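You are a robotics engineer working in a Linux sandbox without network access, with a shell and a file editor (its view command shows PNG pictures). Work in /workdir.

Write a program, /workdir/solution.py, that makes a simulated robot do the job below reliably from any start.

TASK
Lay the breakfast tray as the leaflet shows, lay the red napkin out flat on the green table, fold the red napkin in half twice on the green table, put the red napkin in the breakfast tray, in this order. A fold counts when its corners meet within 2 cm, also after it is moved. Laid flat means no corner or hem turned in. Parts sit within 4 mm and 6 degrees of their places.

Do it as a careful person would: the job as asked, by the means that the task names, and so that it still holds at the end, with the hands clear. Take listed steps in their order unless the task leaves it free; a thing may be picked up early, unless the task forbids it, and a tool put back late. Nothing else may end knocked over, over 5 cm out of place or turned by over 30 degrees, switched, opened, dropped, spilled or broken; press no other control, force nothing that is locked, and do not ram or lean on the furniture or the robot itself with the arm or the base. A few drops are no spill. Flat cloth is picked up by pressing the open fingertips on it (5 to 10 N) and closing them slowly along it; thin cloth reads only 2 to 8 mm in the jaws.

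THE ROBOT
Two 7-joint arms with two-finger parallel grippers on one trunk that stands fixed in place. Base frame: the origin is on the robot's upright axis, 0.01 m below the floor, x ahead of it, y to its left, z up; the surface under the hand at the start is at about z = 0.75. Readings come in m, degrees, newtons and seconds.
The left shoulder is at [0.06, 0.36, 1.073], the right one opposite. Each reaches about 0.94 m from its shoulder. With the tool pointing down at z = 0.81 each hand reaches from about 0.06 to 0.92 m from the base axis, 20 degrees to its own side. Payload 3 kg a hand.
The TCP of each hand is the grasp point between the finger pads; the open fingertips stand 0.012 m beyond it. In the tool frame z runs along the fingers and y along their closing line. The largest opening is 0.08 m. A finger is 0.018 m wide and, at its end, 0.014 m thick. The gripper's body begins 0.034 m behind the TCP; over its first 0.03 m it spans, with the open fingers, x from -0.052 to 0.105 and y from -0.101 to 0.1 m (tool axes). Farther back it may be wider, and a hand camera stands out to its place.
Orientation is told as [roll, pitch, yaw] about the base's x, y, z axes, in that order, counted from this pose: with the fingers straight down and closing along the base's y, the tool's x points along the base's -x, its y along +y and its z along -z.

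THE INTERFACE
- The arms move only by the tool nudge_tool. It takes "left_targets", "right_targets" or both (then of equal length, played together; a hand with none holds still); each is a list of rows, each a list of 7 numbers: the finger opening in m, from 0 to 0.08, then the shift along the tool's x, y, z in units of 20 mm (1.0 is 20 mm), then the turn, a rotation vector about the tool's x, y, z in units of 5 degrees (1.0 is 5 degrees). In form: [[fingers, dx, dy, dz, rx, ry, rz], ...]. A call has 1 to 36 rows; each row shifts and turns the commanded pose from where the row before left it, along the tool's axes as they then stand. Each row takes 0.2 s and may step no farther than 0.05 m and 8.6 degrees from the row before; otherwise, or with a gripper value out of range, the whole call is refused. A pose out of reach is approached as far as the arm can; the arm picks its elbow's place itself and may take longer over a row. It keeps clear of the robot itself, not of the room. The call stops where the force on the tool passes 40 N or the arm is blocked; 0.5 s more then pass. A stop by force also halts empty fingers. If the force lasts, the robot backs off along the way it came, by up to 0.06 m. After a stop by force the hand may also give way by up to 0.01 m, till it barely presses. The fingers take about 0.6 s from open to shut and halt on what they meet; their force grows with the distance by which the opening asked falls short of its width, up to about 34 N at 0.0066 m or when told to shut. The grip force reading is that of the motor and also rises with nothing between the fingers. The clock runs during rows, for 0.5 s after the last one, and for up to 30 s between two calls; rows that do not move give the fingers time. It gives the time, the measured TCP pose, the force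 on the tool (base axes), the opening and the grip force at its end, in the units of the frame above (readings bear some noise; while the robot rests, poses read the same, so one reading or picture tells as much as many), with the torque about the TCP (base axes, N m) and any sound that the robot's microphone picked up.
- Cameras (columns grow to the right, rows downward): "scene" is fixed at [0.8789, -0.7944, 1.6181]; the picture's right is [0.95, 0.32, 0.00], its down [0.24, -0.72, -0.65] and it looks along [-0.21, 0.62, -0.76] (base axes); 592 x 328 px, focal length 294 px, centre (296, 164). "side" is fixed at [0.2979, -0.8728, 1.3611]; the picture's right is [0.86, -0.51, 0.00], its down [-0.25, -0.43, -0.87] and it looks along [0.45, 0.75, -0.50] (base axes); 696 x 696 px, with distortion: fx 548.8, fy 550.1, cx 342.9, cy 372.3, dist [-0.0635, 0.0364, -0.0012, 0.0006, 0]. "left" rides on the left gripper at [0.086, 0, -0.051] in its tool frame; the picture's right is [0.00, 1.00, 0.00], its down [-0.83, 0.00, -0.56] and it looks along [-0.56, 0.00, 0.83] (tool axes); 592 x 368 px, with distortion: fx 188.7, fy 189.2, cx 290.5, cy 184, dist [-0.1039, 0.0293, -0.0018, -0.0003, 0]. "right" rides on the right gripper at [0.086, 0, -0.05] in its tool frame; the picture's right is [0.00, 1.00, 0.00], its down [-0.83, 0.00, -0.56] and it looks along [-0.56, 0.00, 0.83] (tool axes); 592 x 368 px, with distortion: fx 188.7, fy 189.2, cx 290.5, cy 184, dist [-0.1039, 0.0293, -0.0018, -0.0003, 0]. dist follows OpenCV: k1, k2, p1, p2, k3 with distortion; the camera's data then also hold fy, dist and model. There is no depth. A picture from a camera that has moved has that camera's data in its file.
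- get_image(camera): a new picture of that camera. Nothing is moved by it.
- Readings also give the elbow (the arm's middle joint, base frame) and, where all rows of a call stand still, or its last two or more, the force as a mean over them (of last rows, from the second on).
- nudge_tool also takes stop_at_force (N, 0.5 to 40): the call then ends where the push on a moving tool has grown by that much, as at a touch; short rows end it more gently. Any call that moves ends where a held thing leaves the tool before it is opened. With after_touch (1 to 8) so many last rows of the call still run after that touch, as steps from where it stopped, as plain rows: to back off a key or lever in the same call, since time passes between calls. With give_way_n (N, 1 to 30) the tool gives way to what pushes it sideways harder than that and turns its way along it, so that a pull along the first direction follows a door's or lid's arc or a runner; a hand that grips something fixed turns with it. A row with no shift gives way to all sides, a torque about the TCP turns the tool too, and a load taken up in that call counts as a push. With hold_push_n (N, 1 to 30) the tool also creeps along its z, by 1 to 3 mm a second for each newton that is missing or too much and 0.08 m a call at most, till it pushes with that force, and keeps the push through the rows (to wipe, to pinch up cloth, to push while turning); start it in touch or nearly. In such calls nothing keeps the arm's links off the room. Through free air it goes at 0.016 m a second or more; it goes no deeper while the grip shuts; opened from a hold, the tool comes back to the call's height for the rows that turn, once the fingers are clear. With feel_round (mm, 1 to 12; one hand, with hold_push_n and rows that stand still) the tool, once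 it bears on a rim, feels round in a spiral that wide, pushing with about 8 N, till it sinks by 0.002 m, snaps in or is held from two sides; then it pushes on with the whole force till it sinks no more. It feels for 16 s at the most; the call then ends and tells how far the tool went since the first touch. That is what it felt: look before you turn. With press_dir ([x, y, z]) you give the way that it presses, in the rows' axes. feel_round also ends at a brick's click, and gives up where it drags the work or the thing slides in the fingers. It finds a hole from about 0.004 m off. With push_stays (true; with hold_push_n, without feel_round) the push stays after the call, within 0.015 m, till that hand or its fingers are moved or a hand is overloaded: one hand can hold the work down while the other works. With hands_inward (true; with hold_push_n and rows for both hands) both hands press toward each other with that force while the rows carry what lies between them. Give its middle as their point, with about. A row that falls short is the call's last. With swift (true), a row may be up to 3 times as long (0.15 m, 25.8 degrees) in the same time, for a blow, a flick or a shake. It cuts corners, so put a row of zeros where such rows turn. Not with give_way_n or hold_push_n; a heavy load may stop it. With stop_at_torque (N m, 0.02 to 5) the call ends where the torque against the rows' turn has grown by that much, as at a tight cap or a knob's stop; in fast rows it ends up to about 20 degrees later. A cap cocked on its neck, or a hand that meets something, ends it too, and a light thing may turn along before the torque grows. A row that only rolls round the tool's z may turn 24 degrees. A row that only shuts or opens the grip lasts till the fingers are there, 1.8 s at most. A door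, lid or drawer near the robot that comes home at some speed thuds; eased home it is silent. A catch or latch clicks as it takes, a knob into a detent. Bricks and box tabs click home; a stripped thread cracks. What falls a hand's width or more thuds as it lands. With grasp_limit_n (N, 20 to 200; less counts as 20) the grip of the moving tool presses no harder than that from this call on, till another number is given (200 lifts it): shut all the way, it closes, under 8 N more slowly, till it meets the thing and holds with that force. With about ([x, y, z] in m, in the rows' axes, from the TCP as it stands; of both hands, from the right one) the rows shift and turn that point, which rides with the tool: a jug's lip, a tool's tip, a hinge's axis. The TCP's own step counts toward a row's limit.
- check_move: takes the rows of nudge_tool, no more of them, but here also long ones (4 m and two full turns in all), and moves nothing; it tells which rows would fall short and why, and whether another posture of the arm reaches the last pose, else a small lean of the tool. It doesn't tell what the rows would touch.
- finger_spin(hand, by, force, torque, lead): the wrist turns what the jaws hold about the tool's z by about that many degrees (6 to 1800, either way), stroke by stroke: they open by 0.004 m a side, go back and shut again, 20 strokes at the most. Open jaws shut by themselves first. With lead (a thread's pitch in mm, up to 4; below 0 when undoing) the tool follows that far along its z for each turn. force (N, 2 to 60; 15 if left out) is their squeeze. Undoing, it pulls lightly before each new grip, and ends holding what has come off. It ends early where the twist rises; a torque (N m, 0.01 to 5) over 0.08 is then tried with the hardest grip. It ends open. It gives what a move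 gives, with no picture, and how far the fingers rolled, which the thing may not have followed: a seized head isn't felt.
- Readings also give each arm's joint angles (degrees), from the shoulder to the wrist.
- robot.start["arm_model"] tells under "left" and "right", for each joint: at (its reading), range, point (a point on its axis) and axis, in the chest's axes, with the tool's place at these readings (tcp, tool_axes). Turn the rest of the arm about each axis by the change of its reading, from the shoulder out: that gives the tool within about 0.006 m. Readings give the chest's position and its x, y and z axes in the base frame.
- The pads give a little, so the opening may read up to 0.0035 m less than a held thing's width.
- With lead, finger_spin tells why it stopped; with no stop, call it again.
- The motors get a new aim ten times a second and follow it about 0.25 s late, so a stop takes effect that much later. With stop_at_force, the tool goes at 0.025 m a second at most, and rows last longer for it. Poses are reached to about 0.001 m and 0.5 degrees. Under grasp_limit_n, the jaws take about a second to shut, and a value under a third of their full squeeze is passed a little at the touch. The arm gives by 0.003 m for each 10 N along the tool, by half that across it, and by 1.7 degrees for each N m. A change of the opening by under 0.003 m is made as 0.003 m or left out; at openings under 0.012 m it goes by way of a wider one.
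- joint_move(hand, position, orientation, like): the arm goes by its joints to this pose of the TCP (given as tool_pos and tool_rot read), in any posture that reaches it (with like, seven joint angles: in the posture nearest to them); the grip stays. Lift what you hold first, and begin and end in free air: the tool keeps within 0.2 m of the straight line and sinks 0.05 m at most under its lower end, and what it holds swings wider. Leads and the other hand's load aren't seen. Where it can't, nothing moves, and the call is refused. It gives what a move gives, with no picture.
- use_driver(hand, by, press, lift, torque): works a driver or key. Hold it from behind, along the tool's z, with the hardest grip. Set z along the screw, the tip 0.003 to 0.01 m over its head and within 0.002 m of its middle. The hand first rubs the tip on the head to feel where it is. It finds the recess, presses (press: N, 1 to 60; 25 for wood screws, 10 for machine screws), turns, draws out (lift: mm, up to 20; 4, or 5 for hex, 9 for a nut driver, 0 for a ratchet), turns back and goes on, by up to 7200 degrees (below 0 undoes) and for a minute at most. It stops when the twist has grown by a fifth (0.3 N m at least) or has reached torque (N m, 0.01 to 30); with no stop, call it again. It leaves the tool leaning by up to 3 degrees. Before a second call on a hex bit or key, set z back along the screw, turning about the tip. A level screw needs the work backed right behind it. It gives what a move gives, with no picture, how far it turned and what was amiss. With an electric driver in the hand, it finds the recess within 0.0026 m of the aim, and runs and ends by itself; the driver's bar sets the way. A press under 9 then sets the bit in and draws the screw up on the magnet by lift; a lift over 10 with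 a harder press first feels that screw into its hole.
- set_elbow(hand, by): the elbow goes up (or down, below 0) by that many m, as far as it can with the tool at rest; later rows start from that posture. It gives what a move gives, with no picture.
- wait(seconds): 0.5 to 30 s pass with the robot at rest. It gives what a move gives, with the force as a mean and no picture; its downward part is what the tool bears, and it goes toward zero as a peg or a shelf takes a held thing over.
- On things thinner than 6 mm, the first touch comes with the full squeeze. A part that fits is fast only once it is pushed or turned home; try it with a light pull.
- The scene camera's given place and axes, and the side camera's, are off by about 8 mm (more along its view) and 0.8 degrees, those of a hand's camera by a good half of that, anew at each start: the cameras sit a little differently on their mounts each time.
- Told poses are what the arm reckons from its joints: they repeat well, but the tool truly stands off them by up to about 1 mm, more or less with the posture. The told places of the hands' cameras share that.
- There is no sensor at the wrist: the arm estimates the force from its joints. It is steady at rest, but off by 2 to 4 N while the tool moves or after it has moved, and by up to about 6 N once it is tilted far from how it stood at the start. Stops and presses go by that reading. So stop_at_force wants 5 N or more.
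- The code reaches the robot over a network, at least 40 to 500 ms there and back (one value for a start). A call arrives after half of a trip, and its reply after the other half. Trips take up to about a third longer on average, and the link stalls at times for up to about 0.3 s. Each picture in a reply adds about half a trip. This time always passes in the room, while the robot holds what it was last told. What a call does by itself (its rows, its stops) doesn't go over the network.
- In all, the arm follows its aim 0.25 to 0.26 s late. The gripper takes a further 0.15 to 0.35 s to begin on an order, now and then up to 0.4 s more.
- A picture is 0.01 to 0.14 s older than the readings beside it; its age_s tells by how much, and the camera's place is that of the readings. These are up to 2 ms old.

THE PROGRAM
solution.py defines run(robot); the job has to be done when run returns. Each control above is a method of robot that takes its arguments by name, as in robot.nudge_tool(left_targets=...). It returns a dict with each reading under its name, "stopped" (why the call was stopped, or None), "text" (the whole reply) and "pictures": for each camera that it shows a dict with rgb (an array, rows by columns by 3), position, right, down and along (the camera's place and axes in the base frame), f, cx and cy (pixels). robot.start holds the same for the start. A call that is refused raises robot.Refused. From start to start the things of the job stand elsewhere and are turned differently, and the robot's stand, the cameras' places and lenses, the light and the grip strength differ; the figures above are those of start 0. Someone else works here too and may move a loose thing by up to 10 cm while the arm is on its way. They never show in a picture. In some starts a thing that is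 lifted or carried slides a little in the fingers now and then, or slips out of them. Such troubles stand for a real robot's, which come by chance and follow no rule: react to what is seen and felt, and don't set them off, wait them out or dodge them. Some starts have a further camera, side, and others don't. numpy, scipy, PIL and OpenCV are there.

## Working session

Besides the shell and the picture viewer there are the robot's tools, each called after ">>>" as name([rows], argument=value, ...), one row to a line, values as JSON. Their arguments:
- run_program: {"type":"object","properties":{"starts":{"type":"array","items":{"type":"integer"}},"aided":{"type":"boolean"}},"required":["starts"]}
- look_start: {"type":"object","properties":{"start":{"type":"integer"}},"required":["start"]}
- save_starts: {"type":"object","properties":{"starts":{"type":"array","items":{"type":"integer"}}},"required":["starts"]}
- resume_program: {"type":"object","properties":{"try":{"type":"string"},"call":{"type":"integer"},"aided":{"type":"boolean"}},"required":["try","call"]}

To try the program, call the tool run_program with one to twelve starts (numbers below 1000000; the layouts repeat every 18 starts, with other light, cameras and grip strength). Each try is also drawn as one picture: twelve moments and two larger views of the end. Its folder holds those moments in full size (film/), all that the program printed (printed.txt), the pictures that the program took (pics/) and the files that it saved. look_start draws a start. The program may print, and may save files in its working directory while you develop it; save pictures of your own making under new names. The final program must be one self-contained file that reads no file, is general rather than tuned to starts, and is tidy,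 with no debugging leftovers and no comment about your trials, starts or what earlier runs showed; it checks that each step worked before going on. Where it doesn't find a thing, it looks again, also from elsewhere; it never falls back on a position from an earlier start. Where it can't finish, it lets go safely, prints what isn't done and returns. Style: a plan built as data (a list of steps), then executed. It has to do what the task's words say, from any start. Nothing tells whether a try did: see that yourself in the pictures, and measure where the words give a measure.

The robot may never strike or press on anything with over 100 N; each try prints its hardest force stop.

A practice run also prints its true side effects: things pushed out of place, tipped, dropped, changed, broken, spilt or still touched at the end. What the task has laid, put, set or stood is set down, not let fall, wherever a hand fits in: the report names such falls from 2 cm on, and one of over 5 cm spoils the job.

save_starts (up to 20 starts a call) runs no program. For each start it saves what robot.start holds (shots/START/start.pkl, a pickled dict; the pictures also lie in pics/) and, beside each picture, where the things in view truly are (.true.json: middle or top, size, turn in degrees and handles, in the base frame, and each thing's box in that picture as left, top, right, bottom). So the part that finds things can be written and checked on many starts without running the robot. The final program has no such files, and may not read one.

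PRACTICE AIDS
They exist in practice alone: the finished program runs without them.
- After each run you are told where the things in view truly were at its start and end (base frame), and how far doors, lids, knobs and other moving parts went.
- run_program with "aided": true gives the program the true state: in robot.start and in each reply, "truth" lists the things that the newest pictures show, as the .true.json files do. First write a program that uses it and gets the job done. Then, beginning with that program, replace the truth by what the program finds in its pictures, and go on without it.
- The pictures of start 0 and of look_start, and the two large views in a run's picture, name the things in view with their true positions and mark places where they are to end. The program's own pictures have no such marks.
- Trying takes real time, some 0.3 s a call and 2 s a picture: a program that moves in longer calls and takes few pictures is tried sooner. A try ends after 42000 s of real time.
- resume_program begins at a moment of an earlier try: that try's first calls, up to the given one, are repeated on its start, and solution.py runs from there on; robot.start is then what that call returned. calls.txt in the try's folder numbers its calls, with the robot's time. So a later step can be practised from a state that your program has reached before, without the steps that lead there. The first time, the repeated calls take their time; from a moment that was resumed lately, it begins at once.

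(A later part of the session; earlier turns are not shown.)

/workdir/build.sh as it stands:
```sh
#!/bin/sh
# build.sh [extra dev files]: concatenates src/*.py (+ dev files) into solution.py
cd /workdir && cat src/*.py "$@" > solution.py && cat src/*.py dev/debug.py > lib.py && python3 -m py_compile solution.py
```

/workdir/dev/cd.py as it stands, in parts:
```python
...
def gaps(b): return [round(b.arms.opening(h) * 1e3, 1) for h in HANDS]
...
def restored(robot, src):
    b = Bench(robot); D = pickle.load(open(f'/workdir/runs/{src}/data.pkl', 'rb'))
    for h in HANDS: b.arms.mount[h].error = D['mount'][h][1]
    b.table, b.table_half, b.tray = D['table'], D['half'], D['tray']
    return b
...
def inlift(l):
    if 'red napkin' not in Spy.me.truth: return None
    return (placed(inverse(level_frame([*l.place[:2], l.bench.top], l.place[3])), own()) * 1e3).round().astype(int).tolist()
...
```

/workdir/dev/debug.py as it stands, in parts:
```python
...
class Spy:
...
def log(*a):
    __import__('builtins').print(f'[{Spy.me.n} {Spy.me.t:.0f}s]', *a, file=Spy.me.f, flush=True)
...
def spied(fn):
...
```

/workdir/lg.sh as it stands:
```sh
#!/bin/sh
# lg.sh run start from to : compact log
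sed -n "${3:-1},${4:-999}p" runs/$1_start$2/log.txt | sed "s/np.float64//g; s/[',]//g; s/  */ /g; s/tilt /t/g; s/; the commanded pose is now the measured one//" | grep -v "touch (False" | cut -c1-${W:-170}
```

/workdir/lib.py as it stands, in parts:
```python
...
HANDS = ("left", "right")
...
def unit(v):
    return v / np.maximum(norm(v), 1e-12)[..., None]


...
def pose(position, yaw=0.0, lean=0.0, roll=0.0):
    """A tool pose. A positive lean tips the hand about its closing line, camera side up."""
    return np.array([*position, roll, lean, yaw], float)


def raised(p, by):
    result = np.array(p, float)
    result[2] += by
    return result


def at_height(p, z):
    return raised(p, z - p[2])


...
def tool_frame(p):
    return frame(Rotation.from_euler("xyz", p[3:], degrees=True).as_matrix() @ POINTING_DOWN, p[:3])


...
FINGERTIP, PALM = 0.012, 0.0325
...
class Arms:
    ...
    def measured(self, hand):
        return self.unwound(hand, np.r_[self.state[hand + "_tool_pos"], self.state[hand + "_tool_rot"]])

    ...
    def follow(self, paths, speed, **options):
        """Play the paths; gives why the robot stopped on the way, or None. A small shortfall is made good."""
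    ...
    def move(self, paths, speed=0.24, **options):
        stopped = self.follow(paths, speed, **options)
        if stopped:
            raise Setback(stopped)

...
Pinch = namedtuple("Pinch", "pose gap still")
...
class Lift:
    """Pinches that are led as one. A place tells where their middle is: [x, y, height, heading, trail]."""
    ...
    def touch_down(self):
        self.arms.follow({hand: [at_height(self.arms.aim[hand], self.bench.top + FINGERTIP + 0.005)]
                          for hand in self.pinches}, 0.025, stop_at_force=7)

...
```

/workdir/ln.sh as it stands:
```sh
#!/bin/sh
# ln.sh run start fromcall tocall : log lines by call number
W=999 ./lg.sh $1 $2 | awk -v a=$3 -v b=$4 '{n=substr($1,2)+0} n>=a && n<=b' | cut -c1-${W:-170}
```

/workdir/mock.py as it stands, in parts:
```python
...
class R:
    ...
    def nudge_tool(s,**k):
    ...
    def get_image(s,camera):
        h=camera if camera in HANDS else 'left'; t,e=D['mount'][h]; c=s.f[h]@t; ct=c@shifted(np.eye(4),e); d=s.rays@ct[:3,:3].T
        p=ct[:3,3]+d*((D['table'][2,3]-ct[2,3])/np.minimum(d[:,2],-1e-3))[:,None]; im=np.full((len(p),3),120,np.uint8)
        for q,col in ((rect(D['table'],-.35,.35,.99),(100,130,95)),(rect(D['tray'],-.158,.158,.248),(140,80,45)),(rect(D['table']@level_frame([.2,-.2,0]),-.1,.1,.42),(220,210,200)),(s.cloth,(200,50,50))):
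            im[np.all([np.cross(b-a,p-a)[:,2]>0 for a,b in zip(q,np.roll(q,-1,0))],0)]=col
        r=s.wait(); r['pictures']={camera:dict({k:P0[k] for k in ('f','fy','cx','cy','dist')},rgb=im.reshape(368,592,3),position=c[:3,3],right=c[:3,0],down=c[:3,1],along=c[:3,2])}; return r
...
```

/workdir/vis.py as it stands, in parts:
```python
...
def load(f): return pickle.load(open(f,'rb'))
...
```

```bash
cd /workdir && cat src/70_parts.py
```

```text
# ---------------------------------------------------------------- laying the tray

# A grasp is a way to have a part in the fingers: the hand's lean against the part's axis,
# where along that axis the fingers grip, and how far short of it they stay.
Grasp = namedtuple("Grasp", "slant along short")
Hold = namedtuple("Hold", "cost pose")
Transfer = namedtuple("Transfer", "cost hand take give goal")
SLANTS = range(-140, 160, 5)
EGG_IN_CUP = 0.038
HOVER = 0.075
SLACK, SNUG, SHALLOW = 0.02, 0.009, 0.009
LIKELY = 0.2


def is_upright(where):
    return where[2, 2] > 0.7


def grasps(part, slants=SLANTS, makeshifts=False):
    """Grasps near the part's top; the makeshifts, for a part that lies badly, are near its foot or shallow."""
    grips = product((part.grip, -part.grip), (0, SHALLOW)) if makeshifts else [(part.grip, 0)]
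    return [Grasp(slant, *grip) for grip, slant in product(grips, slants)]


def places_to_search(bench, on_tray_too):
    """Patches of ground round whatever looks neither like the table, the napkin nor the tray."""
    chart = bench.chart
    things = chart.closest["foreign"] & (chart.distance_to(bench.tall | bench.on_tray) > 0.008)
    if on_tray_too:
        things |= bench.on_tray & ~chart.closest["wood"] & ~chart.closest["red"]
    free = np.all([norm((chart.points - bench.parts[part][:3, 3])[..., :2]) > 0.034 for part in bench.laid], axis=0)
    ground = chart.points + UP * bench.ground[..., None]
    places = [ground[free & (chart.distance_to(patch) < 0.018)] for patch in patches(chart.opened(things, 0.007))]
    return [spots for spots in places if len(spots)][:12]


def note_parts(bench, found):
    """Take up the parts just found. Any other one counts as still there unless its place is bare or taken."""
    for part, where in list(bench.parts.items()):
        taken = any(norm(its_frame[:2, 3] - where[:2, 3]) < 0.03 for its_frame in found.values())
        if part not in bench.laid and (taken or bench.chart.read(bench.chart.bare, where[:3, 3])):
            del bench.parts[part]
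    bench.parts.update(found)


def locate(bench, part):
    """Find the part: from further standpoints, lying down and on the tray if need be."""
    loose = [p for p in PARTS if p not in bench.laid]
    for standpoints, least in zip(STANDPOINTS, (0.29, 0.25, LIKELY)):
        bench.survey(standpoints)
        for anywhere in (False, True):
            found = find_parts(bench.views, places_to_search(bench, anywhere), loose, least, anywhere)
            note_parts(bench, found)
            if part in found and (anywhere or len(found) == len(loose)):
                return
    raise Setback(f"the {part.name} is nowhere to be seen")


def is_covered(bench, part):
    """Whether the napkin hides some of the part from every side."""
    colours = [view.colours(placed(bench.parts[part], 0.8 * part.skin)) for view in bench.views]
    return min((c["red"].mean() for c in colours if c["seen"].mean() > 0.9), default=0) > 0.04


def hold_cost(bench, hand, part, where, p, slack):
    """How awkward it is to have the part in the fingers in this pose; infinite if it can't be done."""
    ease = min(bench.arms.ease(hand, p), bench.arms.ease(hand, raised(p, HOVER)))
    if ease < 0 or bench.clearance(placed(bench.arms.wrist_frame(hand, p), UNDER_WRIST)) < 0:
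        return np.inf
    tool, chart = tool_frame(p), bench.chart
    body = placed(tool, HAND_BODY) - 0.004 * UP
    tips = placed(tool, np.vstack([finger_points(2 * part.radius + s) for s in (0, slack)]))
    whole = np.vstack([body, tips])
    if bench.clearance(whole) < 0.0005 or placed(inverse(tool) @ where, part.skin)[:, 2].min() < -PALM:
        return np.inf
    return (sum(bench.clearance(whole, berth) < 0.0005 for berth in (1, 2))
            + 2 * (bench.clearance(placed(tool, LINE_OF_SIGHT)) < 0)
            + 100 * max(0.006 - bench.clearance(body), 0) + 30 * max(0.03 - ease, 0)
            + 6 * chart.read(chart.cloth, tips).mean() ** 0.5
            + 2 * (chart.read(chart.cloth, body) * (body[:, 2] < bench.top + HEAP)).mean() ** 0.5
            + abs(p[4]) / 25 + abs(p[5] - MIDDLE_YAW[hand] / 2) / 300 + 2 * bench.times_tried(p))


def holds(bench, hand, part, where, choice, slack):
    """For each grasp of the choice, the best pose in which the hand fits round the part in this frame."""
    if is_upright(where):
        sides = [(yaw, 0.0) for yaw in bearing(bench.tray[:, 0]) + np.arange(0, 360, 15)]
    else:
        sides = [(bearing(where[:, 2]), part.lying[0]), (bearing(where[:, 2]) + 180, -part.lying[0])]
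    best = {}
    for (yaw, tilt), grasp in product(sides, choice):
        if -50 <= grasp.slant + tilt <= 65:
            p = bench.arms.unwound(hand, pose(placed(where, grasp.along * UP), yaw, grasp.slant + tilt))
            p[:3] = placed(tool_frame(p), -grasp.short * UP)
            cost = hold_cost(bench, hand, part, where, p, slack) + 2 * (grasp.along < 0) + 3 * (grasp.short > 0)
            if cost < (best[grasp].cost if grasp in best else np.inf):
                best[grasp] = Hold(cost, p)
    return best


def cheapest(hand, takes, gives, goal):
    return min((Transfer(takes[grasp].cost + gives[grasp].cost, hand, takes[grasp].pose, gives[grasp].pose, goal)
                for grasp in takes if grasp in gives), key=lambda transfer: transfer.cost, default=None)


def free_spots(bench, part):
    """Bare places on the table that both hands reach, the roomiest first."""
    chart = bench.chart
    taken = np.pad(((bench.heights[0] > 0) | chart.cloth)[1:-1, 1:-1], 1, constant_values=True)
    room, points = chart.distance_to(taken)[::6, ::6], chart.points[::6, ::6]
    roomy = room > part.radius + 0.015
    merits = [min(r, 0.09, *(2 * bench.arms.ease(hand, pose(p + UP * 0.04)) for hand in HANDS))
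              - 0.02 * norm(p - bench.tray[:3, 3]) for r, p in zip(room[roomy], points[roomy])]
    spots = []
    for p in points[roomy][np.argsort(merits)[::-1]]:
        if all(norm(p - q) > 0.05 for q in spots):
            spots.append(p)
    return spots[:10]


def relays(bench, part, takes, stops, finals):
    """Transfers to those of the stops from which the part can be brought on into one of the final holds."""
    for stop in stops:
        onward = [cheapest(hand, holds(bench, hand, part, stop, finals[hand], SLACK), finals[hand], None)
                  for hand in HANDS]
        for hand in HANDS if any(onward) else ():
            choice = sorted(takes[hand], key=lambda grasp: takes[hand][grasp].cost)
            if is_upright(stop) == is_upright(bench.parts[part]):
                choice = choice[:4]
            first = cheapest(hand, takes[hand], holds(bench, hand, part, stop, choice, SLACK), stop)
            if first:
                yield first._replace(cost=first.cost + min(t.cost for t in onward if t) + 1)


def plan_transfer(bench, part, goal):
    """The next move of the part: to the goal, else to a spot from which it can be taken on; or None."""
    bench.note_heights(without=part)
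    where = bench.parts[part]
    takes, finals = ({hand: holds(bench, hand, part, *wanted) for hand in HANDS}
                     for wanted in ((where, grasps(part, makeshifts=not is_upright(where)), SLACK),
                                    (goal, grasps(part, SLANTS if part is EGG else [0]), SNUG)))
    options = list(filter(None, (cheapest(hand, takes[hand], finals[hand], goal) for hand in HANDS)))
    if any(takes.values()) and not any(option.cost < (9 if part is EGG else 4) for option in options):
        spots = free_spots(bench, part)
        standing = [on_surface(part, spot) for spot in spots]
        lying = [on_surface(part, spot, direction) for spot in spots for direction in range(0, 360, 30)]
        options += relays(bench, part, takes, lying if part is EGG else standing, finals)
        if standing and not options:
            stood_up = {hand: holds(bench, hand, part, standing[0], grasps(part), SLACK) for hand in HANDS}
            options += relays(bench, part, takes, lying, stood_up)
    return min(options, key=lambda transfer: transfer.cost, default=None)


def close_in(bench, hand, part, take):
    """Hover over the part till it is seen to stay where it is expected; gives the pose to take it in."""
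    arms = bench.arms
    planned = bench.parts[part]
    arms.gap[hand] = 2 * part.radius + SLACK
    bench.send(hand, raised(take, HOVER))
    for looks in range(4):
        view, before = arms.look(hand), bench.parts[part]
        _, where = best_shift([view], part.outline, before, square_of_shifts(0.015, 0.001))
        where = refined([view], part.outline, where, [0.004, 0.004, 0, 0, 0, 0 if is_upright(where) else 20], (3, 2, 2))
        if likeness([view], part, where) < LIKELY or norm(where[:3, 3] - planned[:3, 3]) > 0.014:
            raise Setback(f"the {part.name} is no longer where it was")
        bench.parts[part] = where
        if looks and norm(where[:3, 3] - before[:3, 3]) < 0.002:
            turn = 0 if is_upright(where) else wrapped(bearing(where[:, 2]) - bearing(planned[:, 2]))
            return carried(take, level_frame(where[:3, 3], turn) @ level_frame(-planned[:3, 3]))
    raise Setback(f"the {part.name} does not keep still")


def pick_up(bench, hand, part, take):
    """Grip the part; gives its frame in the tool's."""
    arms = bench.arms
    bench.tried.append(take)
    take = close_in(bench, hand, part, take)
    where = bench.parts[part]
    along = placed(inverse(where), take[:3])[2]
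    arms.go(hand, at_height(take, placed(where, part.skin)[:, 2].max() + FINGERTIP + 0.006))
    if arms.touch(hand, take, 9, 0.025):
        raise Setback(f"the hand met something on its way down to the {part.name}")
    if abs(arms.shut(hand) - part.width_at(along) + 0.001) > 0.005:
        raise Setback(f"the fingers did not close on the {part.name}")
    bench.tried = []
    view = arms.look(hand)
    across = view.tool[:3, 1]
    where = shifted(where, np.r_[across * ((view.tool[:3, 3] - placed(where, along * UP)) @ across), 0, 0, 0])
    _, where = best_shift([view], part.outline, where, square_of_shifts(0.005, 0.0005))
    where = refined([view], part.outline, where, [0.002, 0.002, 0, 0, 0, 0 if is_upright(where) else 2])
    return inverse(view.tool) @ where


def check_hold(bench, hand, part, held, view):
    """The part's frame in the tool's, measured anew if it has slid in the fingers."""
    if bench.arms.opening(hand) < 0.015:
        raise Setback(f"the {part.name} slipped out of the fingers")
    tool = view.tool
    slides = square_of_shifts(0.012, 0.001)[:, [0, 2, 1]] @ tool[:3, :3].T
    _, where = best_shift([view], part.outline, tool @ held, slides)
    where = refined([view], part.outline, where, [0.003] * 3 + [0 if part is EGG else 4] * 3, (6, 4, 2))
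    gain = support([view], part.outline, where)[0] - support([view], part.outline, tool @ held)[0]
    return inverse(tool) @ where if gain > 0.15 else held


def pose_to_put(near, held, goal):
    """The tool pose closest to near that has the held part on the goal's axis, at its place."""
    axis = (tool_frame(near) @ held)[:3, 2]
    turn = unit(np.cross(axis, goal[:3, 2])) * angle_between(axis, goal[:3, 2])
    rotation = shifted(tool_frame(near), np.r_[0, 0, 0, turn])[:3, :3]
    return tool_pose(frame(rotation, goal[:3, 3] - rotation @ held[:3, 3]))


def carry(bench, transfer, part, above):
    """Lift the gripped part and bring it to that far above its goal."""
    arms, hand, height = bench.arms, transfer.hand, 0.1 + part.height / 2 + part.grip
    bench.parts.pop(part, None)
    arms.go(hand, bench.aloft(hand, arms.aim[hand], height), speed=0.08)
    bench.travel({hand: raised(transfer.give, above)}, height, 0.2)


def let_go(bench, hand, part):
    arms = bench.arms
    arms.jaws({hand: 2 * part.radius + SNUG}, rows=3)
    arms.go(hand, raised(arms.aim[hand], HOVER), speed=0.08)


def set_aside(bench, transfer, part, held):
    """Set the held part down on the table."""
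    arms, hand = bench.arms, transfer.hand
    carry(bench, transfer, part, 0.03)
    give = pose_to_put(transfer.give, check_hold(bench, hand, part, held, arms.look(hand)), transfer.goal)
    arms.go(hand, raised(give, 0.006), speed=0.08)
    arms.touch(hand, raised(give, -0.006), 5, 0.008)
    let_go(bench, hand, part)
    bench.parts[part] = transfer.goal


def seat(bench, part, place):
    """The frame that the part is to have: in the well of that number, or in that other part."""
    if isinstance(place, Part):
        return level_frame(bench.parts[place][:3, 3] + UP * EGG_IN_CUP)
    return on_surface(part, placed(bench.tray, [*WELLS[place][:2], TRAY_FLOOR]))


def seat_depth(part):
    return (CUP.height + EGG.height) / 2 - EGG_IN_CUP if part is EGG else TRAY_TOP - TRAY_FLOOR


def check_tray(bench, view, part, where):
    """Make sure that the tray has not been moved, by what shows of it past this part and the laid ones."""
    for screen, its_frame in [(part, where)] + [(p, bench.parts[p]) for p in bench.laid]:
        view.ignore(placed(its_frame, screen.skin))
    on_edges, shown = view.support(tray_outline, bench.tray, square_of_shifts(0.002, 0.001))
    if shown.min() > 0.15 and on_edges.max() < 0.33 * shown.min():
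        raise Setback("the tray is no longer where it was")


def insert(bench, transfer, part, held, place):
    """Lower the held part into its place, feeling round a little if it lands on the rim."""
    arms, hand = bench.arms, transfer.hand
    depth = seat_depth(part)
    carry(bench, transfer, part, depth + 0.025)
    nudges = [np.zeros(3)] + [r * heading(a) for r in (0.0017, 0.0035) for a in range(0, 360, 60)]
    for tries, nudge in enumerate(nudges):
        if tries % 3 == 0:
            view = arms.look(hand)
            held = check_hold(bench, hand, part, held, view)
            check_tray(bench, view, part, view.tool @ held)
        give = pose_to_put(transfer.give, held, seat(bench, part, place)) + np.r_[nudge, 0, 0, 0]
        arms.go(hand, at_height(give, arms.aim[hand][2]), raised(give, depth + 0.004), speed=0.05)
        arms.touch(hand, raised(give, -0.006), 6, 0.01)
        if arms.measured(hand)[2] < give[2] + 0.006:
            return let_go(bench, hand, part)
        arms.go(hand, raised(give, depth + 0.012), speed=0.05)
    raise Setback(f"the {part.name} does not go into its place")


def seen_in_seat(bench, part, place, hand):
    """The frame in which the part shows in its place. An egg may sit askew, so it is viewed from the side."""
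    arms = bench.arms
    views, top = [arms.look(hand)], part.sunk(seat_depth(part))
    goal = seat(bench, part, place)
    for yaw in (0, 80) if part is EGG else ():
        yaw += bearing(bench.tray[:, 0])
        arms.go(hand, pose(goal[:3, 3] + 0.07 * UP - 0.015 * heading(yaw), yaw, -20))
        views.append(arms.look(hand))
    _, where = best_shift(views, top.outline, goal, square_of_shifts(0.008, 0.001))
    spread = [0.003, 0.003, 0.003, 10, 10, 0] if part is EGG else [0.003, 0.003, 0, 0, 0, 0]
    where = refined(views, top.outline, where, spread, (5, 3, 2))
    if likeness(views, top, where) < LIKELY or norm(where[:2, 3] - goal[:2, 3]) > (0.008 if part is EGG else 0.004):
        raise Setback(f"the {part.name} does not sit in its place")
    return where


def make_room(bench, part):
    """Set the nearest loose neighbour of the part aside."""
    distances = {p: norm(where[:3, 3] - bench.parts[part][:3, 3]) for p, where in bench.parts.items()}
    for neighbour in sorted(set(bench.parts) - bench.laid - {part}, key=distances.get):
        for spot in free_spots(bench, neighbour)[:3] if distances[neighbour] < 0.16 else ():
            transfer = plan_transfer(bench, neighbour, on_surface(neighbour, spot, 0 if neighbour is EGG else None))
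            if transfer:
                return set_aside(bench, transfer, neighbour, pick_up(bench, transfer.hand, neighbour, transfer.take))
    raise Setback(f"no hand can take the {part.name} where it is")


def lay_part(bench, part, place):
    """Put the part in its place on the tray, by way of a spot on the table if need be."""
    locate(bench, part)
    if is_covered(bench, part):
        uncover(bench, part)
        locate(bench, part)
    for _ in range(6):
        origin, goal = bench.parts[part], seat(bench, part, place)
        transfer = plan_transfer(bench, part, goal)
        if not transfer:
            make_room(bench, part)
            continue
        held = pick_up(bench, transfer.hand, part, transfer.take)
        try:
            if transfer.goal is not goal:
                set_aside(bench, transfer, part, held)
                continue
            insert(bench, transfer, part, held, place)
            bench.parts[part] = seen_in_seat(bench, part, place, transfer.hand)
        except Setback:
            bench.arms.rest(1.5)
            if bench.arms.shut(transfer.hand) > 0.015:
                set_aside(bench, transfer._replace(give=transfer.take, goal=origin), part, held)
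            raise
        if angle_between(bench.parts[part][:3, 2], UP) < 4:
            return bench.laid.add(part)
    raise Setback(f"the {part.name} does not sit straight")
```

```bash
cd /workdir && grep -l Traceback runs/074*/log.txt; grep -h PROBE runs/074*/log.txt | cut -c1-220; echo ---; grep -v '  !' runs/074_start47/log.txt | tail -40 | cut -c1-220
```

```text
[353 634s] PROBE 1 [2.4, 2.6, 2.4, 2.5] [[3, 1], [3, 0]] [6, 376, 376, 372, 372, 1] [6, 376, 376, 372, 371, 1]
[372 670s] PROBE 1 [2.4, 2.9, 2.6, 2.4] [[0, -4], [6, -2]] [6, 376, 376, 372, 372, 1] [7, 377, 376, 372, 371, 1]
[511 1080s] PROBE 1 [2.3, 2.8, 2.7, 2.5] [[4, 1], [1, 1]] [371, 373, 16, 3, 361, 364] [370, 372, 16, 4, 361, 363]
[531 1128s] PROBE 1 [1.9, 2.2, 2.3, 2.1] [[3, -4], [13, 1]] [371, 373, 16, 3, 361, 364] [370, 372, 15, 4, 359, 361]
[655 1299s] PROBE 1 [2.0, 2.0, 2.4, 2.2] [[4, 1], [8, 3]] [41, 370, 364, 353, 347, 19] [41, 370, 368, 352, 351, 11]
[656 1301s] NOPROBE
[837 1692s] PROBE 1 [2.0, 2.5, 2.3, 2.3] [[4, -2], [1, -2]] [366, 371, 2, 5, 367, 371] [365, 369, 3, 5, 367, 371]
[838 1694s] NOPROBE
[879 1792s] PROBE 2 [3.4, 3.6, 3.7, 3.0] [[5, 6], [7, 0], [3, -2], [8, 0]] [6, 8, 8, 4, 2, 6] [6, 8, 6, 4, 2, 6]
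[712 1504s] PROBE 1 [2.0, 2.5, 2.3, 2.3] [[-1, -1], [5, 0]] [12, 380, 376, 369, 365, 5] [12, 378, 374, 367, 363, 6]
[713 1506s] NOPROBE
---
[354 619s] sheet [243 178 145 181] 18 ([[-21, 113, 1], [-118, -52, 1], [-20, -141, 1], [92, 20, 16]], 0.26, 57)
[359 660s] PINCH l gap 0.048 2.3 [34, -15] yaw -78 lean 0 sw 0
[363 670s] push_over [[57, -57, 1], [42, 16, 2], [-9, 118, 7], [-153, -58, 4]]
[363 670s] uncover salt shaker
[396 745s] locate ('salt shaker', ['juice', 'egg c', 'honey', 'egg', 'salt '], '[ 363.8 -270.2  755.1] tilt 90.0@-83', '[ 634. -410.  772.] tilt 0.0@-0')
[396 745s] plan_transfer ('left', 11.4, [0.365, -0.284, 0.764, 0.0, 0.0, -83.456], [0.366, 0.136, 0.758, 0.0, 0.0, -30.0], 'relay')
[398 780s] SETBACK in pick_up the arm fell short
[398 780s] PRINT stand the salt shaker in the tray: the arm fell short
[433 858s] locate ('salt shaker', ['juice', 'egg c', 'honey', 'salt ', 'egg'], '[319.1 373.6 749.1] tilt 90.0@-174', '[ 634. -410.  772.] tilt 0.0@-0')
[433 858s] plan_transfer ('right', 5.0, [0.305, 0.372, 0.749, 0.0, -25.0, 5.806], [0.353, 0.143, 0.779, 0.0, 65.0, 6.224], 'relay')
[436 893s] SETBACK in pick_up the salt shaker is no longer where it was
[436 893s] PRINT stand the salt shaker in the tray: the salt shaker is no longer where it was
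[471 965s] locate ('salt shaker', ['juice', 'egg c', 'honey', 'egg', 'salt '], '[319.8 373.5 749.1] tilt 90.0@-176', '[ 634. -410.  772.] tilt 0.0@-0')
[471 965s] plan_transfer ('right', 7.0, [0.306, 0.372, 0.749, 0.0, -25.0, 4.145], [0.353, 0.143, 0.779, 0.0, 65.0, 5.181], 'relay')
[473 997s] SETBACK in pick_up stopped in row 5 (left hand): the arm was blocked (arm near the other arm); the commanded pose is now the measured one
[473 997s] PRINT stand the salt shaker in the tray: stopped in row 5 (left hand): the arm was blocked (arm near the other arm); the commanded pose is now the measured one
[495 1037s] locate ('salt shaker', ['juice', 'egg c', 'honey', 'egg', 'salt '], '[343.4 373.8 765.1] tilt 0.0@0', '[ 634. -410.  772.] tilt 0.0@-0')
[495 1037s] plan_transfer ('right', 1.0, [0.343, 0.374, 0.779, 0.0, 0.0, 35.298], [0.639, -0.41, 0.785, 0.0, 0.0, 80.298], 'direct')
[497 1046s] SETBACK in pick_up the salt shaker is no longer where it was
[497 1046s] PRINT stand the salt shaker in the tray: the salt shaker is no longer where it was
[532 1120s] locate ('salt shaker', ['juice', 'egg c', 'honey', 'salt ', 'egg'], '[ 362.8 -262.   755.1] tilt 90.0@-84', '[ 634. -410.  772.] tilt 0.0@-0')
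[532 1120s] plan_transfer ('left', 13.4, [0.364, -0.276, 0.764, 0.0, 0.0, -83.507], [0.366, 0.136, 0.758, 0.0, 0.0, -30.0], 'relay')
[538 1157s] SETBACK in pick_up the salt shaker does not keep still
[538 1157s] PRINT stand the salt shaker in the tray: the salt shaker does not keep still
[573 1226s] locate ('salt shaker', ['juice', 'egg c', 'honey', 'salt ', 'egg'], '[319.  373.3 749.1] tilt 90.0@-174', '[ 634. -410.  772.] tilt 0.0@-0')
[573 1226s] plan_transfer ('right', 8.9, [0.305, 0.372, 0.749, 0.0, -25.0, 6.305], [0.353, 0.143, 0.779, 0.0, 65.0, 5.287], 'relay')
[576 1260s] SETBACK in pick_up the salt shaker is no longer where it was
[576 1260s] PRINT stand the salt shaker in the tray: the salt shaker is no longer where it was
[611 1328s] locate ('salt shaker', ['juice', 'egg c', 'honey', 'egg', 'salt '], '[325.2 374.2 749.1] tilt 90.0@-174', '[ 634. -410.  772.] tilt 0.0@-0')
[611 1328s] plan_transfer ('right', 10.9, [0.311, 0.373, 0.749, 0.0, -25.0, 6.421], [0.353, 0.143, 0.779, 0.0, 65.0, 5.375], 'relay')
[614 1364s] SETBACK in pick_up the salt shaker is no longer where it was
[614 1364s] PRINT stand the salt shaker in the tray: the salt shaker is no longer where it was
[617 1372s] PRINT not done: stand the salt shaker in the tray
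[617 1372s] PRINT not done: set the egg in its cup
[617 1372s] PRINT not done: chart the cleared table
[617 1372s] PRINT not done: lay the napkin out flat
[617 1372s] PRINT not done: fold the napkin in half
[617 1372s] PRINT not done: fold the napkin in half again
[617 1372s] PRINT not done: put the napkin in the tray
[617 1372s] END real 1604
```

```bash
cd /workdir && ./ln.sh 074 46 560 612 | head -50; echo ----; ./ln.sh 074 43 313 410 | head -50
```

```text
[561 1267s] sheet [375 364 365 368] 14 ([[218 219 1] [-107 398 2] [-291 84 1] [27 -84 13]] 0.96 14)
[569 1287s] pull_taut (True 31 [371 515 358 367 516 362])
[572 1290s] sheet [375 369 369 364] 6 ([[205 235 1] [-115 425 1] [-293 104 1] [23 -73 13]] 0.98 13)
[579 1306s] pull_taut (True 20 [374 528 363 365 506 361])
[582 1310s] sheet [376 364 368 371] 10 ([[225 238 1] [-101 421 1] [-287 107 1] [29 -68 13]] 0.97 13)
[582 1310s] spread_napkin (FLAT ([[225 238 1] [-101 421 1] [-287 107 1] [29 -68 13]] 0.97 13))
[582 1310s] FOLD 1 0.052 A
[585 1313s] sheet [376 364 368 370] 10 ([[225 238 1] [-101 421 1] [-287 107 1] [29 -68 13]] 0.97 13)
[589 1319s] sheet [376 366 369 372] 8 ([[225 238 1] [-101 421 1] [-287 107 1] [29 -68 13]] 0.97 13)
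[590 1319s] F0 [[-186 -193 1] [188 -181 1] [184 184 1] [-177 169 13]]
[594 1336s] PINCH l gap 0.052 2.0 [51 310] yaw -123 lean 0 sw 17
[594 1336s] PINCH r gap 0.052 2.0 [-120 27] yaw 57 lean 0 sw 13
[594 1336s] F1 [[-164 -192 1] [163 -187 1] [165 184 1] [-156 172 13]] [2.0 2.0]
[598 1351s] lay ([-152 294] 133 run130 [2.0 2.0] [[-168 -190 2] [-166 -188 1] [-166 185 3] [-157 173 15]])
[601 1356s] push_over [[-168 -190 2] [-166 -188 1] [-166 185 3] [-157 173 15]]
[602 1358s] ! nudge_tool [left hand out of reach approached as far as the arm can: row 1 (row 1: joint 5 6 at its end (1 is at the shoulder); short by 0.03 m and 0.0 degr
[602 1358s] FOLDED [3 376 364 373 361 19]
[602 1358s] PRINT fold the napkin in half: the arm fell short
[604 1361s] ! nudge_tool [left hand out of reach approached as far as the arm can: row 1 (row 1: joint 5 6 at its end (1 is at the shoulder); short by 0.009 m and 0.0 deg
[605 1363s] ! nudge_tool [left hand out of reach approached as far as the arm can: row 2 (row 2: joint 5 6 at its end (1 is at the shoulder); short by 0.009 m and 1.0 deg
[606 1364s] ! nudge_tool [left hand out of reach approached as far as the arm can: row 3 (row 3: joint 5 6 at its end (1 is at the shoulder); short by 0.01 m and 1.0 degr
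[606 1364s] FOLD 1 0.052 A
[607 1365s] ! nudge_tool [left hand out of reach approached as far as the arm can: row 1 (row 1: joint 5 6 at its end (1 is at the shoulder); short by 0.011 m and 1.0 deg
[607 1365s] FOLDED [3 376 364 373 361 19]
[607 1365s] PRINT fold the napkin in half: the arm fell short
[609 1368s] FOLD 1 0.052 A
[610 1370s] ! nudge_tool [left hand out of reach approached as far as the arm can: row 2 (row 2: joint 5 6 at its end (1 is at the shoulder); short by 0.016 m and 7.0 deg
[610 1370s] FOLDED [3 376 364 373 361 19]
[610 1370s] PRINT fold the napkin in half: the arm fell short
[612 1373s] FOLD 1 0.052 A
----
[313 562s] sheet [374 370 372 372] 3 ([[-141 393 0] [207 256 0] [72 -90 0] [-276 44 0]] 1.0 6)
[313 562s] spread_napkin (FLAT ([[-141 393 0] [207 256 0] [72 -90 0] [-276 44 0]] 1.0 6))
[313 562s] FOLD 1 0.052 A
[316 565s] sheet [374 370 372 372] 3 ([[-141 393 0] [207 256 0] [72 -90 0] [-276 44 0]] 1.0 6)
[320 568s] sheet [374 371 375 373] 3 ([[-141 393 0] [207 256 0] [72 -90 0] [-276 44 0]] 1.0 6)
[321 568s] F0 [[188 -185 0] [-187 -187 0] [-190 185 0] [184 189 0]]
[325 580s] PINCH l gap 0.052 2.2 [27 308] yaw -110 lean 0 sw 14
[325 580s] PINCH r gap 0.052 2.2 [-98 -5] yaw 70 lean 0 sw 14
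[325 580s] F1 [[163 -188 0] [-166 -186 0] [-168 188 0] [163 187 0]] [2.2 2.2]
[329 593s] lay ([-154 285] 137 run130 [2.2 2.2] [[-167 -187 0] [-163 -182 2] [-165 190 1] [-165 190 0]])
[332 598s] push_over [[-167 -187 0] [-163 -182 2] [-165 190 1] [-165 190 0]]
[335 601s] sheet [188 374 188 376] 2 ([[96 299 0] [90 298 2] [-171 34 1] [-171 34 0]] 0.52 10)
[335 601s] FOLDED [6 376 376 372 372 1]
[353 634s] PROBE 1 [2.4 2.6 2.4 2.5] [[3 1] [3 0]] [6 376 376 372 372 1] [6 376 376 372 371 1]
[372 670s] PROBE 1 [2.4 2.9 2.6 2.4] [[0 -4] [6 -2]] [6 376 376 372 372 1] [7 377 376 372 371 1]
[373 672s] FOLD 2 0.05 A
[376 677s] sheet [187 375 188 375] 2 ([[97 299 0] [91 297 2] [-171 34 1] [-170 34 0]] 0.52 9)
[380 682s] sheet [188 383 190 377] 2 ([[97 299 0] [91 297 2] [-171 34 1] [-170 34 0]] 0.52 9)
[381 682s] F0 [[190 -91 0] [184 -88 2] [-187 -97 1] [-186 -97 0]]
[385 693s] PINCH l gap 0.05 1.9 [-158 291] yaw -44 lean 0 sw 12
[385 693s] PINCH r gap 0.05 2.2 [-47 176] yaw 136 lean 0 sw 18
[385 693s] F1 [[182 -80 0] [167 -83 1] [-164 -96 2] [-175 -90 2]] [1.9 2.2]
[389 706s] lay ([-37 132] 2 run130 [1.8 2.2] [[-235 174 0] [-164 -91 0] [-165 -100 1] [-242 108 1]])
[392 711s] push_over [[-236 173 0] [-164 -92 0] [-166 -100 1] [-243 108 1]]
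[395 714s] sheet [ 64 281 209 365] 45 ([[-273 305 0] [-201 40 0] [-203 32 1] [-280 240 1]] 0.39 33)
[395 714s] FOLDED [275 282 65 8 215 222]
[395 714s] PRINT fold the napkin in half again: the fold is askew
[406 726s] sheet [ 64 282 208 364] 46 ([[-273 305 0] [-201 40 0] [-203 32 1] [-280 240 1]] 0.39 33)
[410 738s] HANG2 slack 152
```

```bash
cd /workdir && for s in 43 49 50 51; do echo == $s; awk '/FOLD 2/{p=1} p{print} /FOLDED/{p=0}' runs/074_start$s/log.txt | grep -v sheet | sed 's/, / /g' | cut -c1-170; done; echo; grep -v '  !' runs/074_start47/log.txt | sed -n '1,200p' | grep -n -i -E 'shaker|SETBACK' | head -20 | cut -c1-250
```

```text
== 43
[373 672s] FOLD 2 0.05 A
[381 682s] F0 [[190 -91 0] [184 -88 2] [-187 -97 1] [-186 -97 0]]
[385 693s] PINCH l gap 0.05 1.9 [-158 291] yaw -44 lean 0 sw 12
[385 693s] PINCH r gap 0.05 2.2 [-47 176] yaw 136 lean 0 sw 18
[385 693s] F1 [[182 -80 0] [167 -83 1] [-164 -96 2] [-175 -90 2]] [1.9 2.2]
[389 706s] lay ([-37 132] 2 'run130' [1.8 2.2] [[-235 174 0] [-164 -91 0] [-165 -100 1] [-242 108 1]])
[392 711s] push_over [[-236 173 0] [-164 -92 0] [-166 -100 1] [-243 108 1]]
[395 714s] FOLDED [275 282 65 8 215 222]
== 49
[532 1130s] FOLD 2 0.05 A
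[541 1143s] F0 [[188 -88 1] [-182 -96 1] [-185 -98 3] [176 -85 11]]
[545 1161s] PINCH l gap 0.05 2.0 [-164 147] yaw -42 lean 0 sw 15
[545 1161s] PINCH r gap 0.05 2.0 [-55 33] yaw 138 lean 0 sw 11
[545 1161s] F1 [[179 -80 1] [-175 -87 1] [-167 -95 3] [156 -83 11]] [2.0 2.0]
[549 1176s] lay ([-52 24] 4 'run130' [2.0 2.0] [[-246 120 8] [-237 73 1] [-169 -90 3] [-155 -86 1]])
[552 1182s] push_over [[-246 120 8] [-238 73 1] [-170 -92 1] [-155 -86 1]]
[555 1185s] FOLDED [48 225 225 178 179 17]
== 50
[656 1301s] FOLD 2 0.05 A
[664 1311s] F0 [[185 -90 18] [168 -57 1] [-184 -82 1] [-182 -78 11]]
[668 1325s] PINCH l gap 0.05 1.9 [-168 192] yaw -43 lean 0 sw 16
[668 1325s] PINCH r gap 0.05 2.2 [-58 86] yaw 137 lean 0 sw 11
[668 1325s] F1 [[165 -89 21] [156 -54 1] [-174 -80 1] [-161 -80 12]] [1.9 2.2]
[672 1340s] lay ([-70 78] 2 'run130' [1.9 2.2] [[-166 -92 1] [-203 47 1] [-215 63 1] [-157 -80 12]])
[675 1346s] push_over [[-166 -94 1] [-205 46 1] [-220 63 1] [-157 -81 12]]
[678 1349s] FOLDED [145 166 20 23 135 157]
[838 1694s] FOLD 2 0.05 A
[847 1706s] F0 [[-182 -87 1] [183 -85 1] [187 -88 3] [-185 -89 1]]
[851 1727s] PINCH l gap 0.05 3.3 [-167 193] yaw -44 lean 0 sw 16
[851 1727s] PINCH r gap 0.05 4.4 [-60 85] yaw 136 lean 0 sw 11
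[851 1727s] F1 [[-163 -91 1] [165 -86 2] [166 -89 3] [-162 -92 1]] [3.3 4.4]
[855 1741s] lay ([-70 78] 2 'run130' [3.3 4.4] [[-161 -86 2] [-157 -89 2] [-159 -93 1] [-154 -90 2]])
[858 1750s] push_over [[-161 -86 3] [-157 -90 2] [-159 -93 1] [-155 -89 3]]
[861 1753s] FOLDED [6 8 8 4 2 6]
== 51
[713 1506s] FOLD 2 0.05 A
[721 1517s] F0 [[190 -83 2] [179 -88 1] [-188 -99 2] [-184 -94 1]]
[725 1530s] PINCH l gap 0.05 2.7 [-168 234] yaw -52 lean 0 sw 17
[725 1530s] PINCH r gap 0.05 2.0 [-63 125] yaw 128 lean 0 sw 9
[725 1530s] F1 [[179 -77 5] [161 -88 1] [-167 -93 2] [-171 -85 2]] [2.7 2.0]
[729 1544s] lay ([-99 59] -6 'run130' [2.7 2.0] [[-207 10 1] [-135 -79 16] [-167 -83 16] [-220 30 3]])
[732 1549s] push_over [[-207 10 1] [-134 -79 16] [-165 -83 14] [-220 30 3]]
[735 1552s] FOLDED [116 102 24 31 139 125]

37:[141 212s] locate ('salt shaker', ['juice', 'egg c', 'honey', 'egg', 'salt '], '[512.4 310.9 765.1] tilt 0.0@0', '[509. 310. 766.] tilt 0.0@-0')
66:[218 318s] SETBACK in lay_part the salt shaker does not go into its place
67:[218 318s] PRINT stand the salt shaker in the tray: the salt shaker does not go into its place
68:[230 330s] locate ('salt shaker', ['juice', 'egg c', 'honey', 'egg', 'salt '], '[ 448.  -123.5  765.1] tilt 0.0@0', '[ 448. -122.  766.] tilt 0.0@-0')
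86:[275 388s] SETBACK in seen_in_seat the salt shaker does not sit in its place
87:[277 391s] PRINT stand the salt shaker in the tray: the salt shaker does not sit in its place
88:[300 440s] locate ('salt shaker', ['juice', 'egg c', 'honey', 'egg', 'salt '], '[501.5 100.7 749.1] tilt 90.0@-59', '[ 634. -410.  772.] tilt 0.0@-0')
92:[309 495s] uncover salt shaker
93:[329 541s] locate ('salt shaker', ['juice', 'egg c', 'honey', 'egg', 'salt '], '[572.9 -67.2 749.1] tilt 90.0@165', '[ 634. -410.  772.] tilt 0.0@-0')
95:[332 572s] SETBACK in pick_up the salt shaker is no longer where it was
96:[332 572s] PRINT stand the salt shaker in the tray: the salt shaker is no longer where it was
97:[354 619s] locate ('salt shaker', ['juice', 'egg c', 'honey', 'salt ', 'egg'], '[733.7   8.5 749.1] tilt 90.0@162', '[ 634. -410.  772.] tilt 0.0@-0')
101:[363 670s] uncover salt shaker
102:[396 745s] locate ('salt shaker', ['juice', 'egg c', 'honey', 'egg', 'salt '], '[ 363.8 -270.2  755.1] tilt 90.0@-83', '[ 634. -410.  772.] tilt 0.0@-0')
104:[398 780s] SETBACK in pick_up the arm fell short
105:[398 780s] PRINT stand the salt shaker in the tray: the arm fell short
106:[433 858s] locate ('salt shaker', ['juice', 'egg c', 'honey', 'salt ', 'egg'], '[319.1 373.6 749.1] tilt 90.0@-174', '[ 634. -410.  772.] tilt 0.0@-0')
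108:[436 893s] SETBACK in pick_up the salt shaker is no longer where it was
109:[436 893s] PRINT stand the salt shaker in the tray: the salt shaker is no longer where it was
110:[471 965s] locate ('salt shaker', ['juice', 'egg c', 'honey', 'egg', 'salt '], '[319.8 373.5 749.1] tilt 90.0@-176', '[ 634. -410.  772.] tilt 0.0@-0')
```

```bash
cd /workdir && cat dev/e10.py; cat dev/queue.json | head -c 1500; cat ex.sh
```

```text
import json
def variant():
    q = json.load(open('/workdir/dev/queue.json')); json.dump(q[1:], open('/workdir/dev/queue.json', 'w')); log('VARIANT', q[0]); return q[0]
def fresh(b): b.robot.get_image(camera='scene')
def probe(b, h, pt, yaw, push=5):
    a = b.arms; a.gap[h] = 0.0
    p = pose(at_height(pt, b.top + FINGERTIP), yaw)
    b.travel({h: raised(p, .03)}, .04); a.follow({h: [raised(p, .007)]}, .025)
    a.jaws({h: 0.0}, 1, 9, {h: 0}, hold_push_n=push)
    z, f = a.measured(h)[2] - p[2], a.force(h)[2]
    a.follow({h: [raised(p, .03)]}, .08)
    return round(float(z * 1e3), 1), round(float(f), 1)
def do_fold(b, fold, V):
    if 'facings' in V: fold = fold._replace(facings=tuple(V['facings']))
    fold = fold._replace(gap=V.get('gap', fold.gap), push=V.get('push', fold.push))
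    globals()['HEM_INSET'] = V.get('hi', .018)
    sheet = look_at_napkin(b)
    for lift, *_ in islice(lifts_to_fold(b, sheet, fold), 1):
        lift.get_ready(ELBOW_OUT); sheet = lift.look_closely(sheet)
    for lift, lane, drape in lifts_to_fold(b, sheet, fold):
        if 'run' in V: drape = drape._replace(run=min(drape.run, V['run']))
        if lift.can_pass(behind(lift.place, 0, FOLDING_HEIGHT), *descent(lane, drape)): break
    else: raise Setback('no lane')
    log('F0', inlift(lift))
    lift.take(fold.push); log('F1', inlift(lift), gaps(b))
    b.creases = lane[3] + np.r_[0, b.creases[0] - lift.place[3]]
    lift.lead(behind(lift.place, 0, FOLDING_HEIGHT)); start, *onward = descent(lane, drape)
    b.napkin = at_height(behind(lane, drape.length / 2, 0)[:3], b.top)
    lift.lead(start, speed=.2)
    for t in range(V.get('tilt', 0), -1, -10):
        lift.trail = t
        if b.arms.can_follow(lift.paths(start, *onward)): break
    lift.lead(start); b.arms.rest(1.5); shot(b, 'side'); log('F2', 'tilt', t, inlift(lift), round(lane[3]), drape.run)
    for p in onward:
        lift.lead(p, speed=.08); log('F3', inlift(lift), round(p[2] * 1e3))
        if p is onward[1]: shot(b, 'side')
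    lift.push_over(); log('F4', inlift(lift), rel())
    return lane
def probes(b, sheet, lane):
    q = sheet.quadrangle(lane[3]); mid = q.corners.mean(axis=0); out = []
    k = q.corners[norm(q.corners - own()[0]).argmin()]; d = unit(mid - k); h = 'left' if k[1] > 0 else 'right'
    b.send(h, pose(at_height(k, b.top + .1), wrapped(bearing(d), MIDDLE_YAW[h], 180)))
    for s in (-.03, .0, .01, .02, .04, .08, -.03, .01):
        out.append((s, probe(b, h, k + s * d, wrapped(bearing(d), MIDDLE_YAW[h], 180))))
    log('T1', out); log('T2', inframe(level_frame(k, bearing(d))))
def folds(b, P):
    for fold, V in zip((FIRST_FOLD, SECOND_FOLD), P['v']):
        lane = do_fold(b, fold, V)
        if V.get('probe'): probes(b, look_at_napkin(b), lane)
    look_at_napkin(b)
def zoom(b, cam):
    im = np.array(b.robot.get_image(camera=cam)['pictures'][cam]['rgb'], np.float32)[130:320, 176:404]
    im = 255 * np.clip(im / np.percentile(im, 99), 0, 1) ** .6
    cv2.imwrite(f'shot_{Spy.me.n:04d}.png', cv2.resize(im, (360, 300), interpolation=cv2.INTER_CUBIC).clip(0, 255).astype(np.uint8)[..., ::-1])
def mom(b): return [round(float(np.array(b.arms.state[h + '_moment']) @ heading(b.arms.aim[h][5])), 2) for h in HANDS]
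def sequence(b, l, V, C, O):
    a = b.arms
    for gc, go, push in V['seq']:
        g = {h: x for h, x in ((C, gc), (O, go)) if x is not None}
        n = max(2, round(max(abs(a.gap[h] - x) for h, x in g.items()) / V.get('rate', .005)))
        if push > 0: a.jaws(g, n, 6, dict.fromkeys(g, 0), hold_push_n=push, grasp_limit_n=21, push_stays=True)
        else:
            a.follow({h: [raised(a.aim[h], -push)] for h in g}, .02); a.jaws(g, n, grasp_limit_n=21)
        zoom(b, O); log('F1', inlift(l), gaps(b), [round(float(1e3 * (a.measured(h)[2] - b.top - FINGERTIP)), 1) for h in HANDS])
def in_place(b, V):
    a = b.arms; b.reaching = lambda h, p, y: pose(p, y)
    l = Lift(b, {h: Pinch(at_height(a.aim[h], b.top + FINGERTIP), a.gap[h], 0) for h in HANDS}, a.aim['left'][5] + 270)
    a.gap.update(zip(HANDS, V['g0']))
    a.move({h: [a.aim[h] + np.r_[placed(level_frame([0, 0, 0], a.aim[h][5]), [*d, 0]), 0, 0, 0]] for h, d in zip(HANDS, V.get('d', [[0, 0]] * 2))})
    sequence(b, l, V, 'left', 'right')
    a.aim = {h: a.measured(h) for h in HANDS}
    l = Lift(b, {h: Pinch(at_height(a.aim[h], b.top + FINGERTIP), a.gap[h], 0) for h in HANDS}, a.aim['left'][5] + 270)
    a.follow({h: [raised(a.aim[h], .008)] for h in HANDS}, .02)
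    l.lead(behind(l.place, 0, .21), speed=.08); zoom(b, 'right'); zoom(b, 'left'); log('F2', inlift(l))
    start, *onward = descent(np.r_[.385, 0, .028, 182], SECOND_FOLD.drape._replace(run=.315))
    l.lead(start, speed=.2); l.trail = V.get('tilt', 55); l.lead(start); a.rest(1); l.lead(*onward, speed=.08); l.push_over()
    log('F4', inlift(l), rel()); shot(b, 'left')
def run(robot):
    P = variant(); b = restored(robot, P.get('src', '034_start7'))
    if P['f'] == 'in_place': return in_place(b, P)
    b.map_table(b.look_from_above()); b.napkin = at_height(np.array(Spy.me.truth['red napkin']['centre']), b.top)
    globals()[P['f']](b, P)
run = spied(run)
[]#!/bin/sh
for r in "$@"; do grep -hE "VARIANT|\] [FT][0-9]|Error|Setback|passed its|leant" runs/${r}_*/log.txt | sed 's/^\[[0-9]* [0-9]*s\] //; s/,//g' | cut -c1-150; done
```

```bash
cd /workdir
cat > dev/e11.py <<'E'
import json
def variant():
    q = json.load(open('/workdir/dev/queue.json')); json.dump(q[1:], open('/workdir/dev/queue.json', 'w')); log('VARIANT', q[0]); return q[0]
def zoom(b, cam):
    im = np.array(b.robot.get_image(camera=cam)['pictures'][cam]['rgb'], np.float32)[130:320, 176:404]
    im = 255 * np.clip(im / np.percentile(im, 99), 0, 1) ** .6
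    cv2.imwrite(f'shot_{Spy.me.n:04d}.png', cv2.resize(im, (360, 300), interpolation=cv2.INTER_CUBIC).clip(0, 255).astype(np.uint8)[..., ::-1])
def here(b):
    a = b.arms; a.aim = {h: a.measured(h) for h in HANDS}
    return Lift(b, {h: Pinch(at_height(a.aim[h], b.top + FINGERTIP), a.gap[h], 0) for h in HANDS}, a.aim['left'][5] + 90)
def rub(b, legs, push):
    """legs: (rows, left gap, right gap, travel toward the left hand)"""
    a = b.arms; way = unit(at_height((a.aim['left'] - a.aim['right'])[:3], 0)); T = {}
    for i, h in enumerate(HANDS):
        g = a.gap[h]; rows = []; d = tool_frame(a.aim[h])[:3, :3].T @ way
        for n, *gs, t in legs:
            goal = g if gs[i] is None else gs[i]
            rows += [[float(x), *(d * t / n / .02), 0, 0, 0] for x in np.linspace(g, goal, n + 1)[1:]]; g = goal
        T[h + '_targets'] = rows; a.gap[h] = g
    a.state = b.robot.nudge_tool(**T, hold_push_n=push, grasp_limit_n=21, push_stays=True)
def in_place(b, V):
    a = b.arms; b.reaching = lambda h, p, y: pose(p, y)
    a.gap.update(zip(HANDS, V['g0']))
    a.move({h: [at_height(a.aim[h], b.top + .04)] for h in HANDS}); l = here(b); l.touch_down(); zoom(b, 'right'); log('F0', inlift(l))
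    for legs in V['calls']:
        rub(b, legs, V.get('push', 5)); l = here(b); zoom(b, 'right'); log('F1', inlift(l), gaps(b))
    a.follow({h: [raised(a.aim[h], .02)] for h in HANDS}, .02); zoom(b, 'right'); zoom(b, 'left'); log('F2', inlift(l), gaps(b))
def run(robot):
    P = variant(); b = restored(robot, P.get('src', '034_start7'))
    globals()[P['f']](b, P)
run = spied(run)
E
./build.sh dev/debug.py dev/cd.py dev/e11.py
cat > dev/queue.json <<'E'
[{"f":"in_place","src":"074_start43","g0":[0.05,0.05],"calls":[[[7,null,null,0],[12,0,0,0]]]}]
E
sed -n '378,384p' runs/074_start43/calls.txt | cut -c1-200
```

```text
378 681.6 s nudge_tool
379 681.7 s get_image
380 681.8 s get_image
381 682.2 s check_move
382 685.0 s nudge_tool
383 687.1 s nudge_tool
384 691.9 s nudge_tool
```

>>> resume_program(try="074_start43", call=382, aided=true)

```text
start 43: the program ran to its end; ended at 700 s after 11 calls; force stops 0; side effects: red napkin is still touched; picture: runs/075_start43/film.png
truly, at the start (base frame, m): blue juice glass middle [0.682, 0.247, 0.772], turned -34.0 degrees; white egg cup middle [0.599, 0.129, 0.757], turned 44.0 degrees; small honey jar middle [0.743, 0.006, 0.754], turned -94.0 degrees; salt shaker middle [0.455, 0.145, 0.763], turned -88.0 degrees; white egg middle [0.517, 0.248, 0.751], turned 46.0 degrees; red napkin middle [0.606, -0.141, 0.751], its own corners [[0.62, -0.041, 0.738], [0.515, -0.115, 0.736], [0.532, -0.257, 0.731], [0.705, -0.144, 0.731]], 31% lying open; green table top [0.658, -0.129, 0.731], turned -88.0 degrees; breakfast tray top [0.488, -0.461, 0.737], turned -88.0 degrees; breakfast tray middle [0.522, -0.46, 0.74], turned -88.0 degrees; egg rest middle [0.391, 0.27, 0.738], turned -88.0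 degrees; breakfast tray leaflet middle [0.874, -0.341, 0.864], turned -84.0 degrees
truly, at the end (base frame, m): blue juice glass middle [0.639, -0.376, 0.778], turned -39.0 degrees; white egg cup middle [0.643, -0.435, 0.763], turned -61.0 degrees; small honey jar middle [0.644, -0.492, 0.76], turned -49.0 degrees; salt shaker middle [0.645, -0.544, 0.769], turned -42.0 degrees; white egg middle [0.643, -0.435, 0.801], turned 152.0 degrees; red napkin middle [0.551, 0.099, 0.736], its own corners [[0.735, 0.171, 0.731], [0.728, 0.159, 0.732], [0.505, -0.084, 0.732], [0.491, -0.088, 0.734]], 47% lying open; green table top [0.658, -0.129, 0.731], turned -88.0 degrees; breakfast tray top [0.488, -0.462, 0.737], turned -88.0 degrees; egg rest middle [0.391, 0.27, 0.738], turned -88.0 degrees
```

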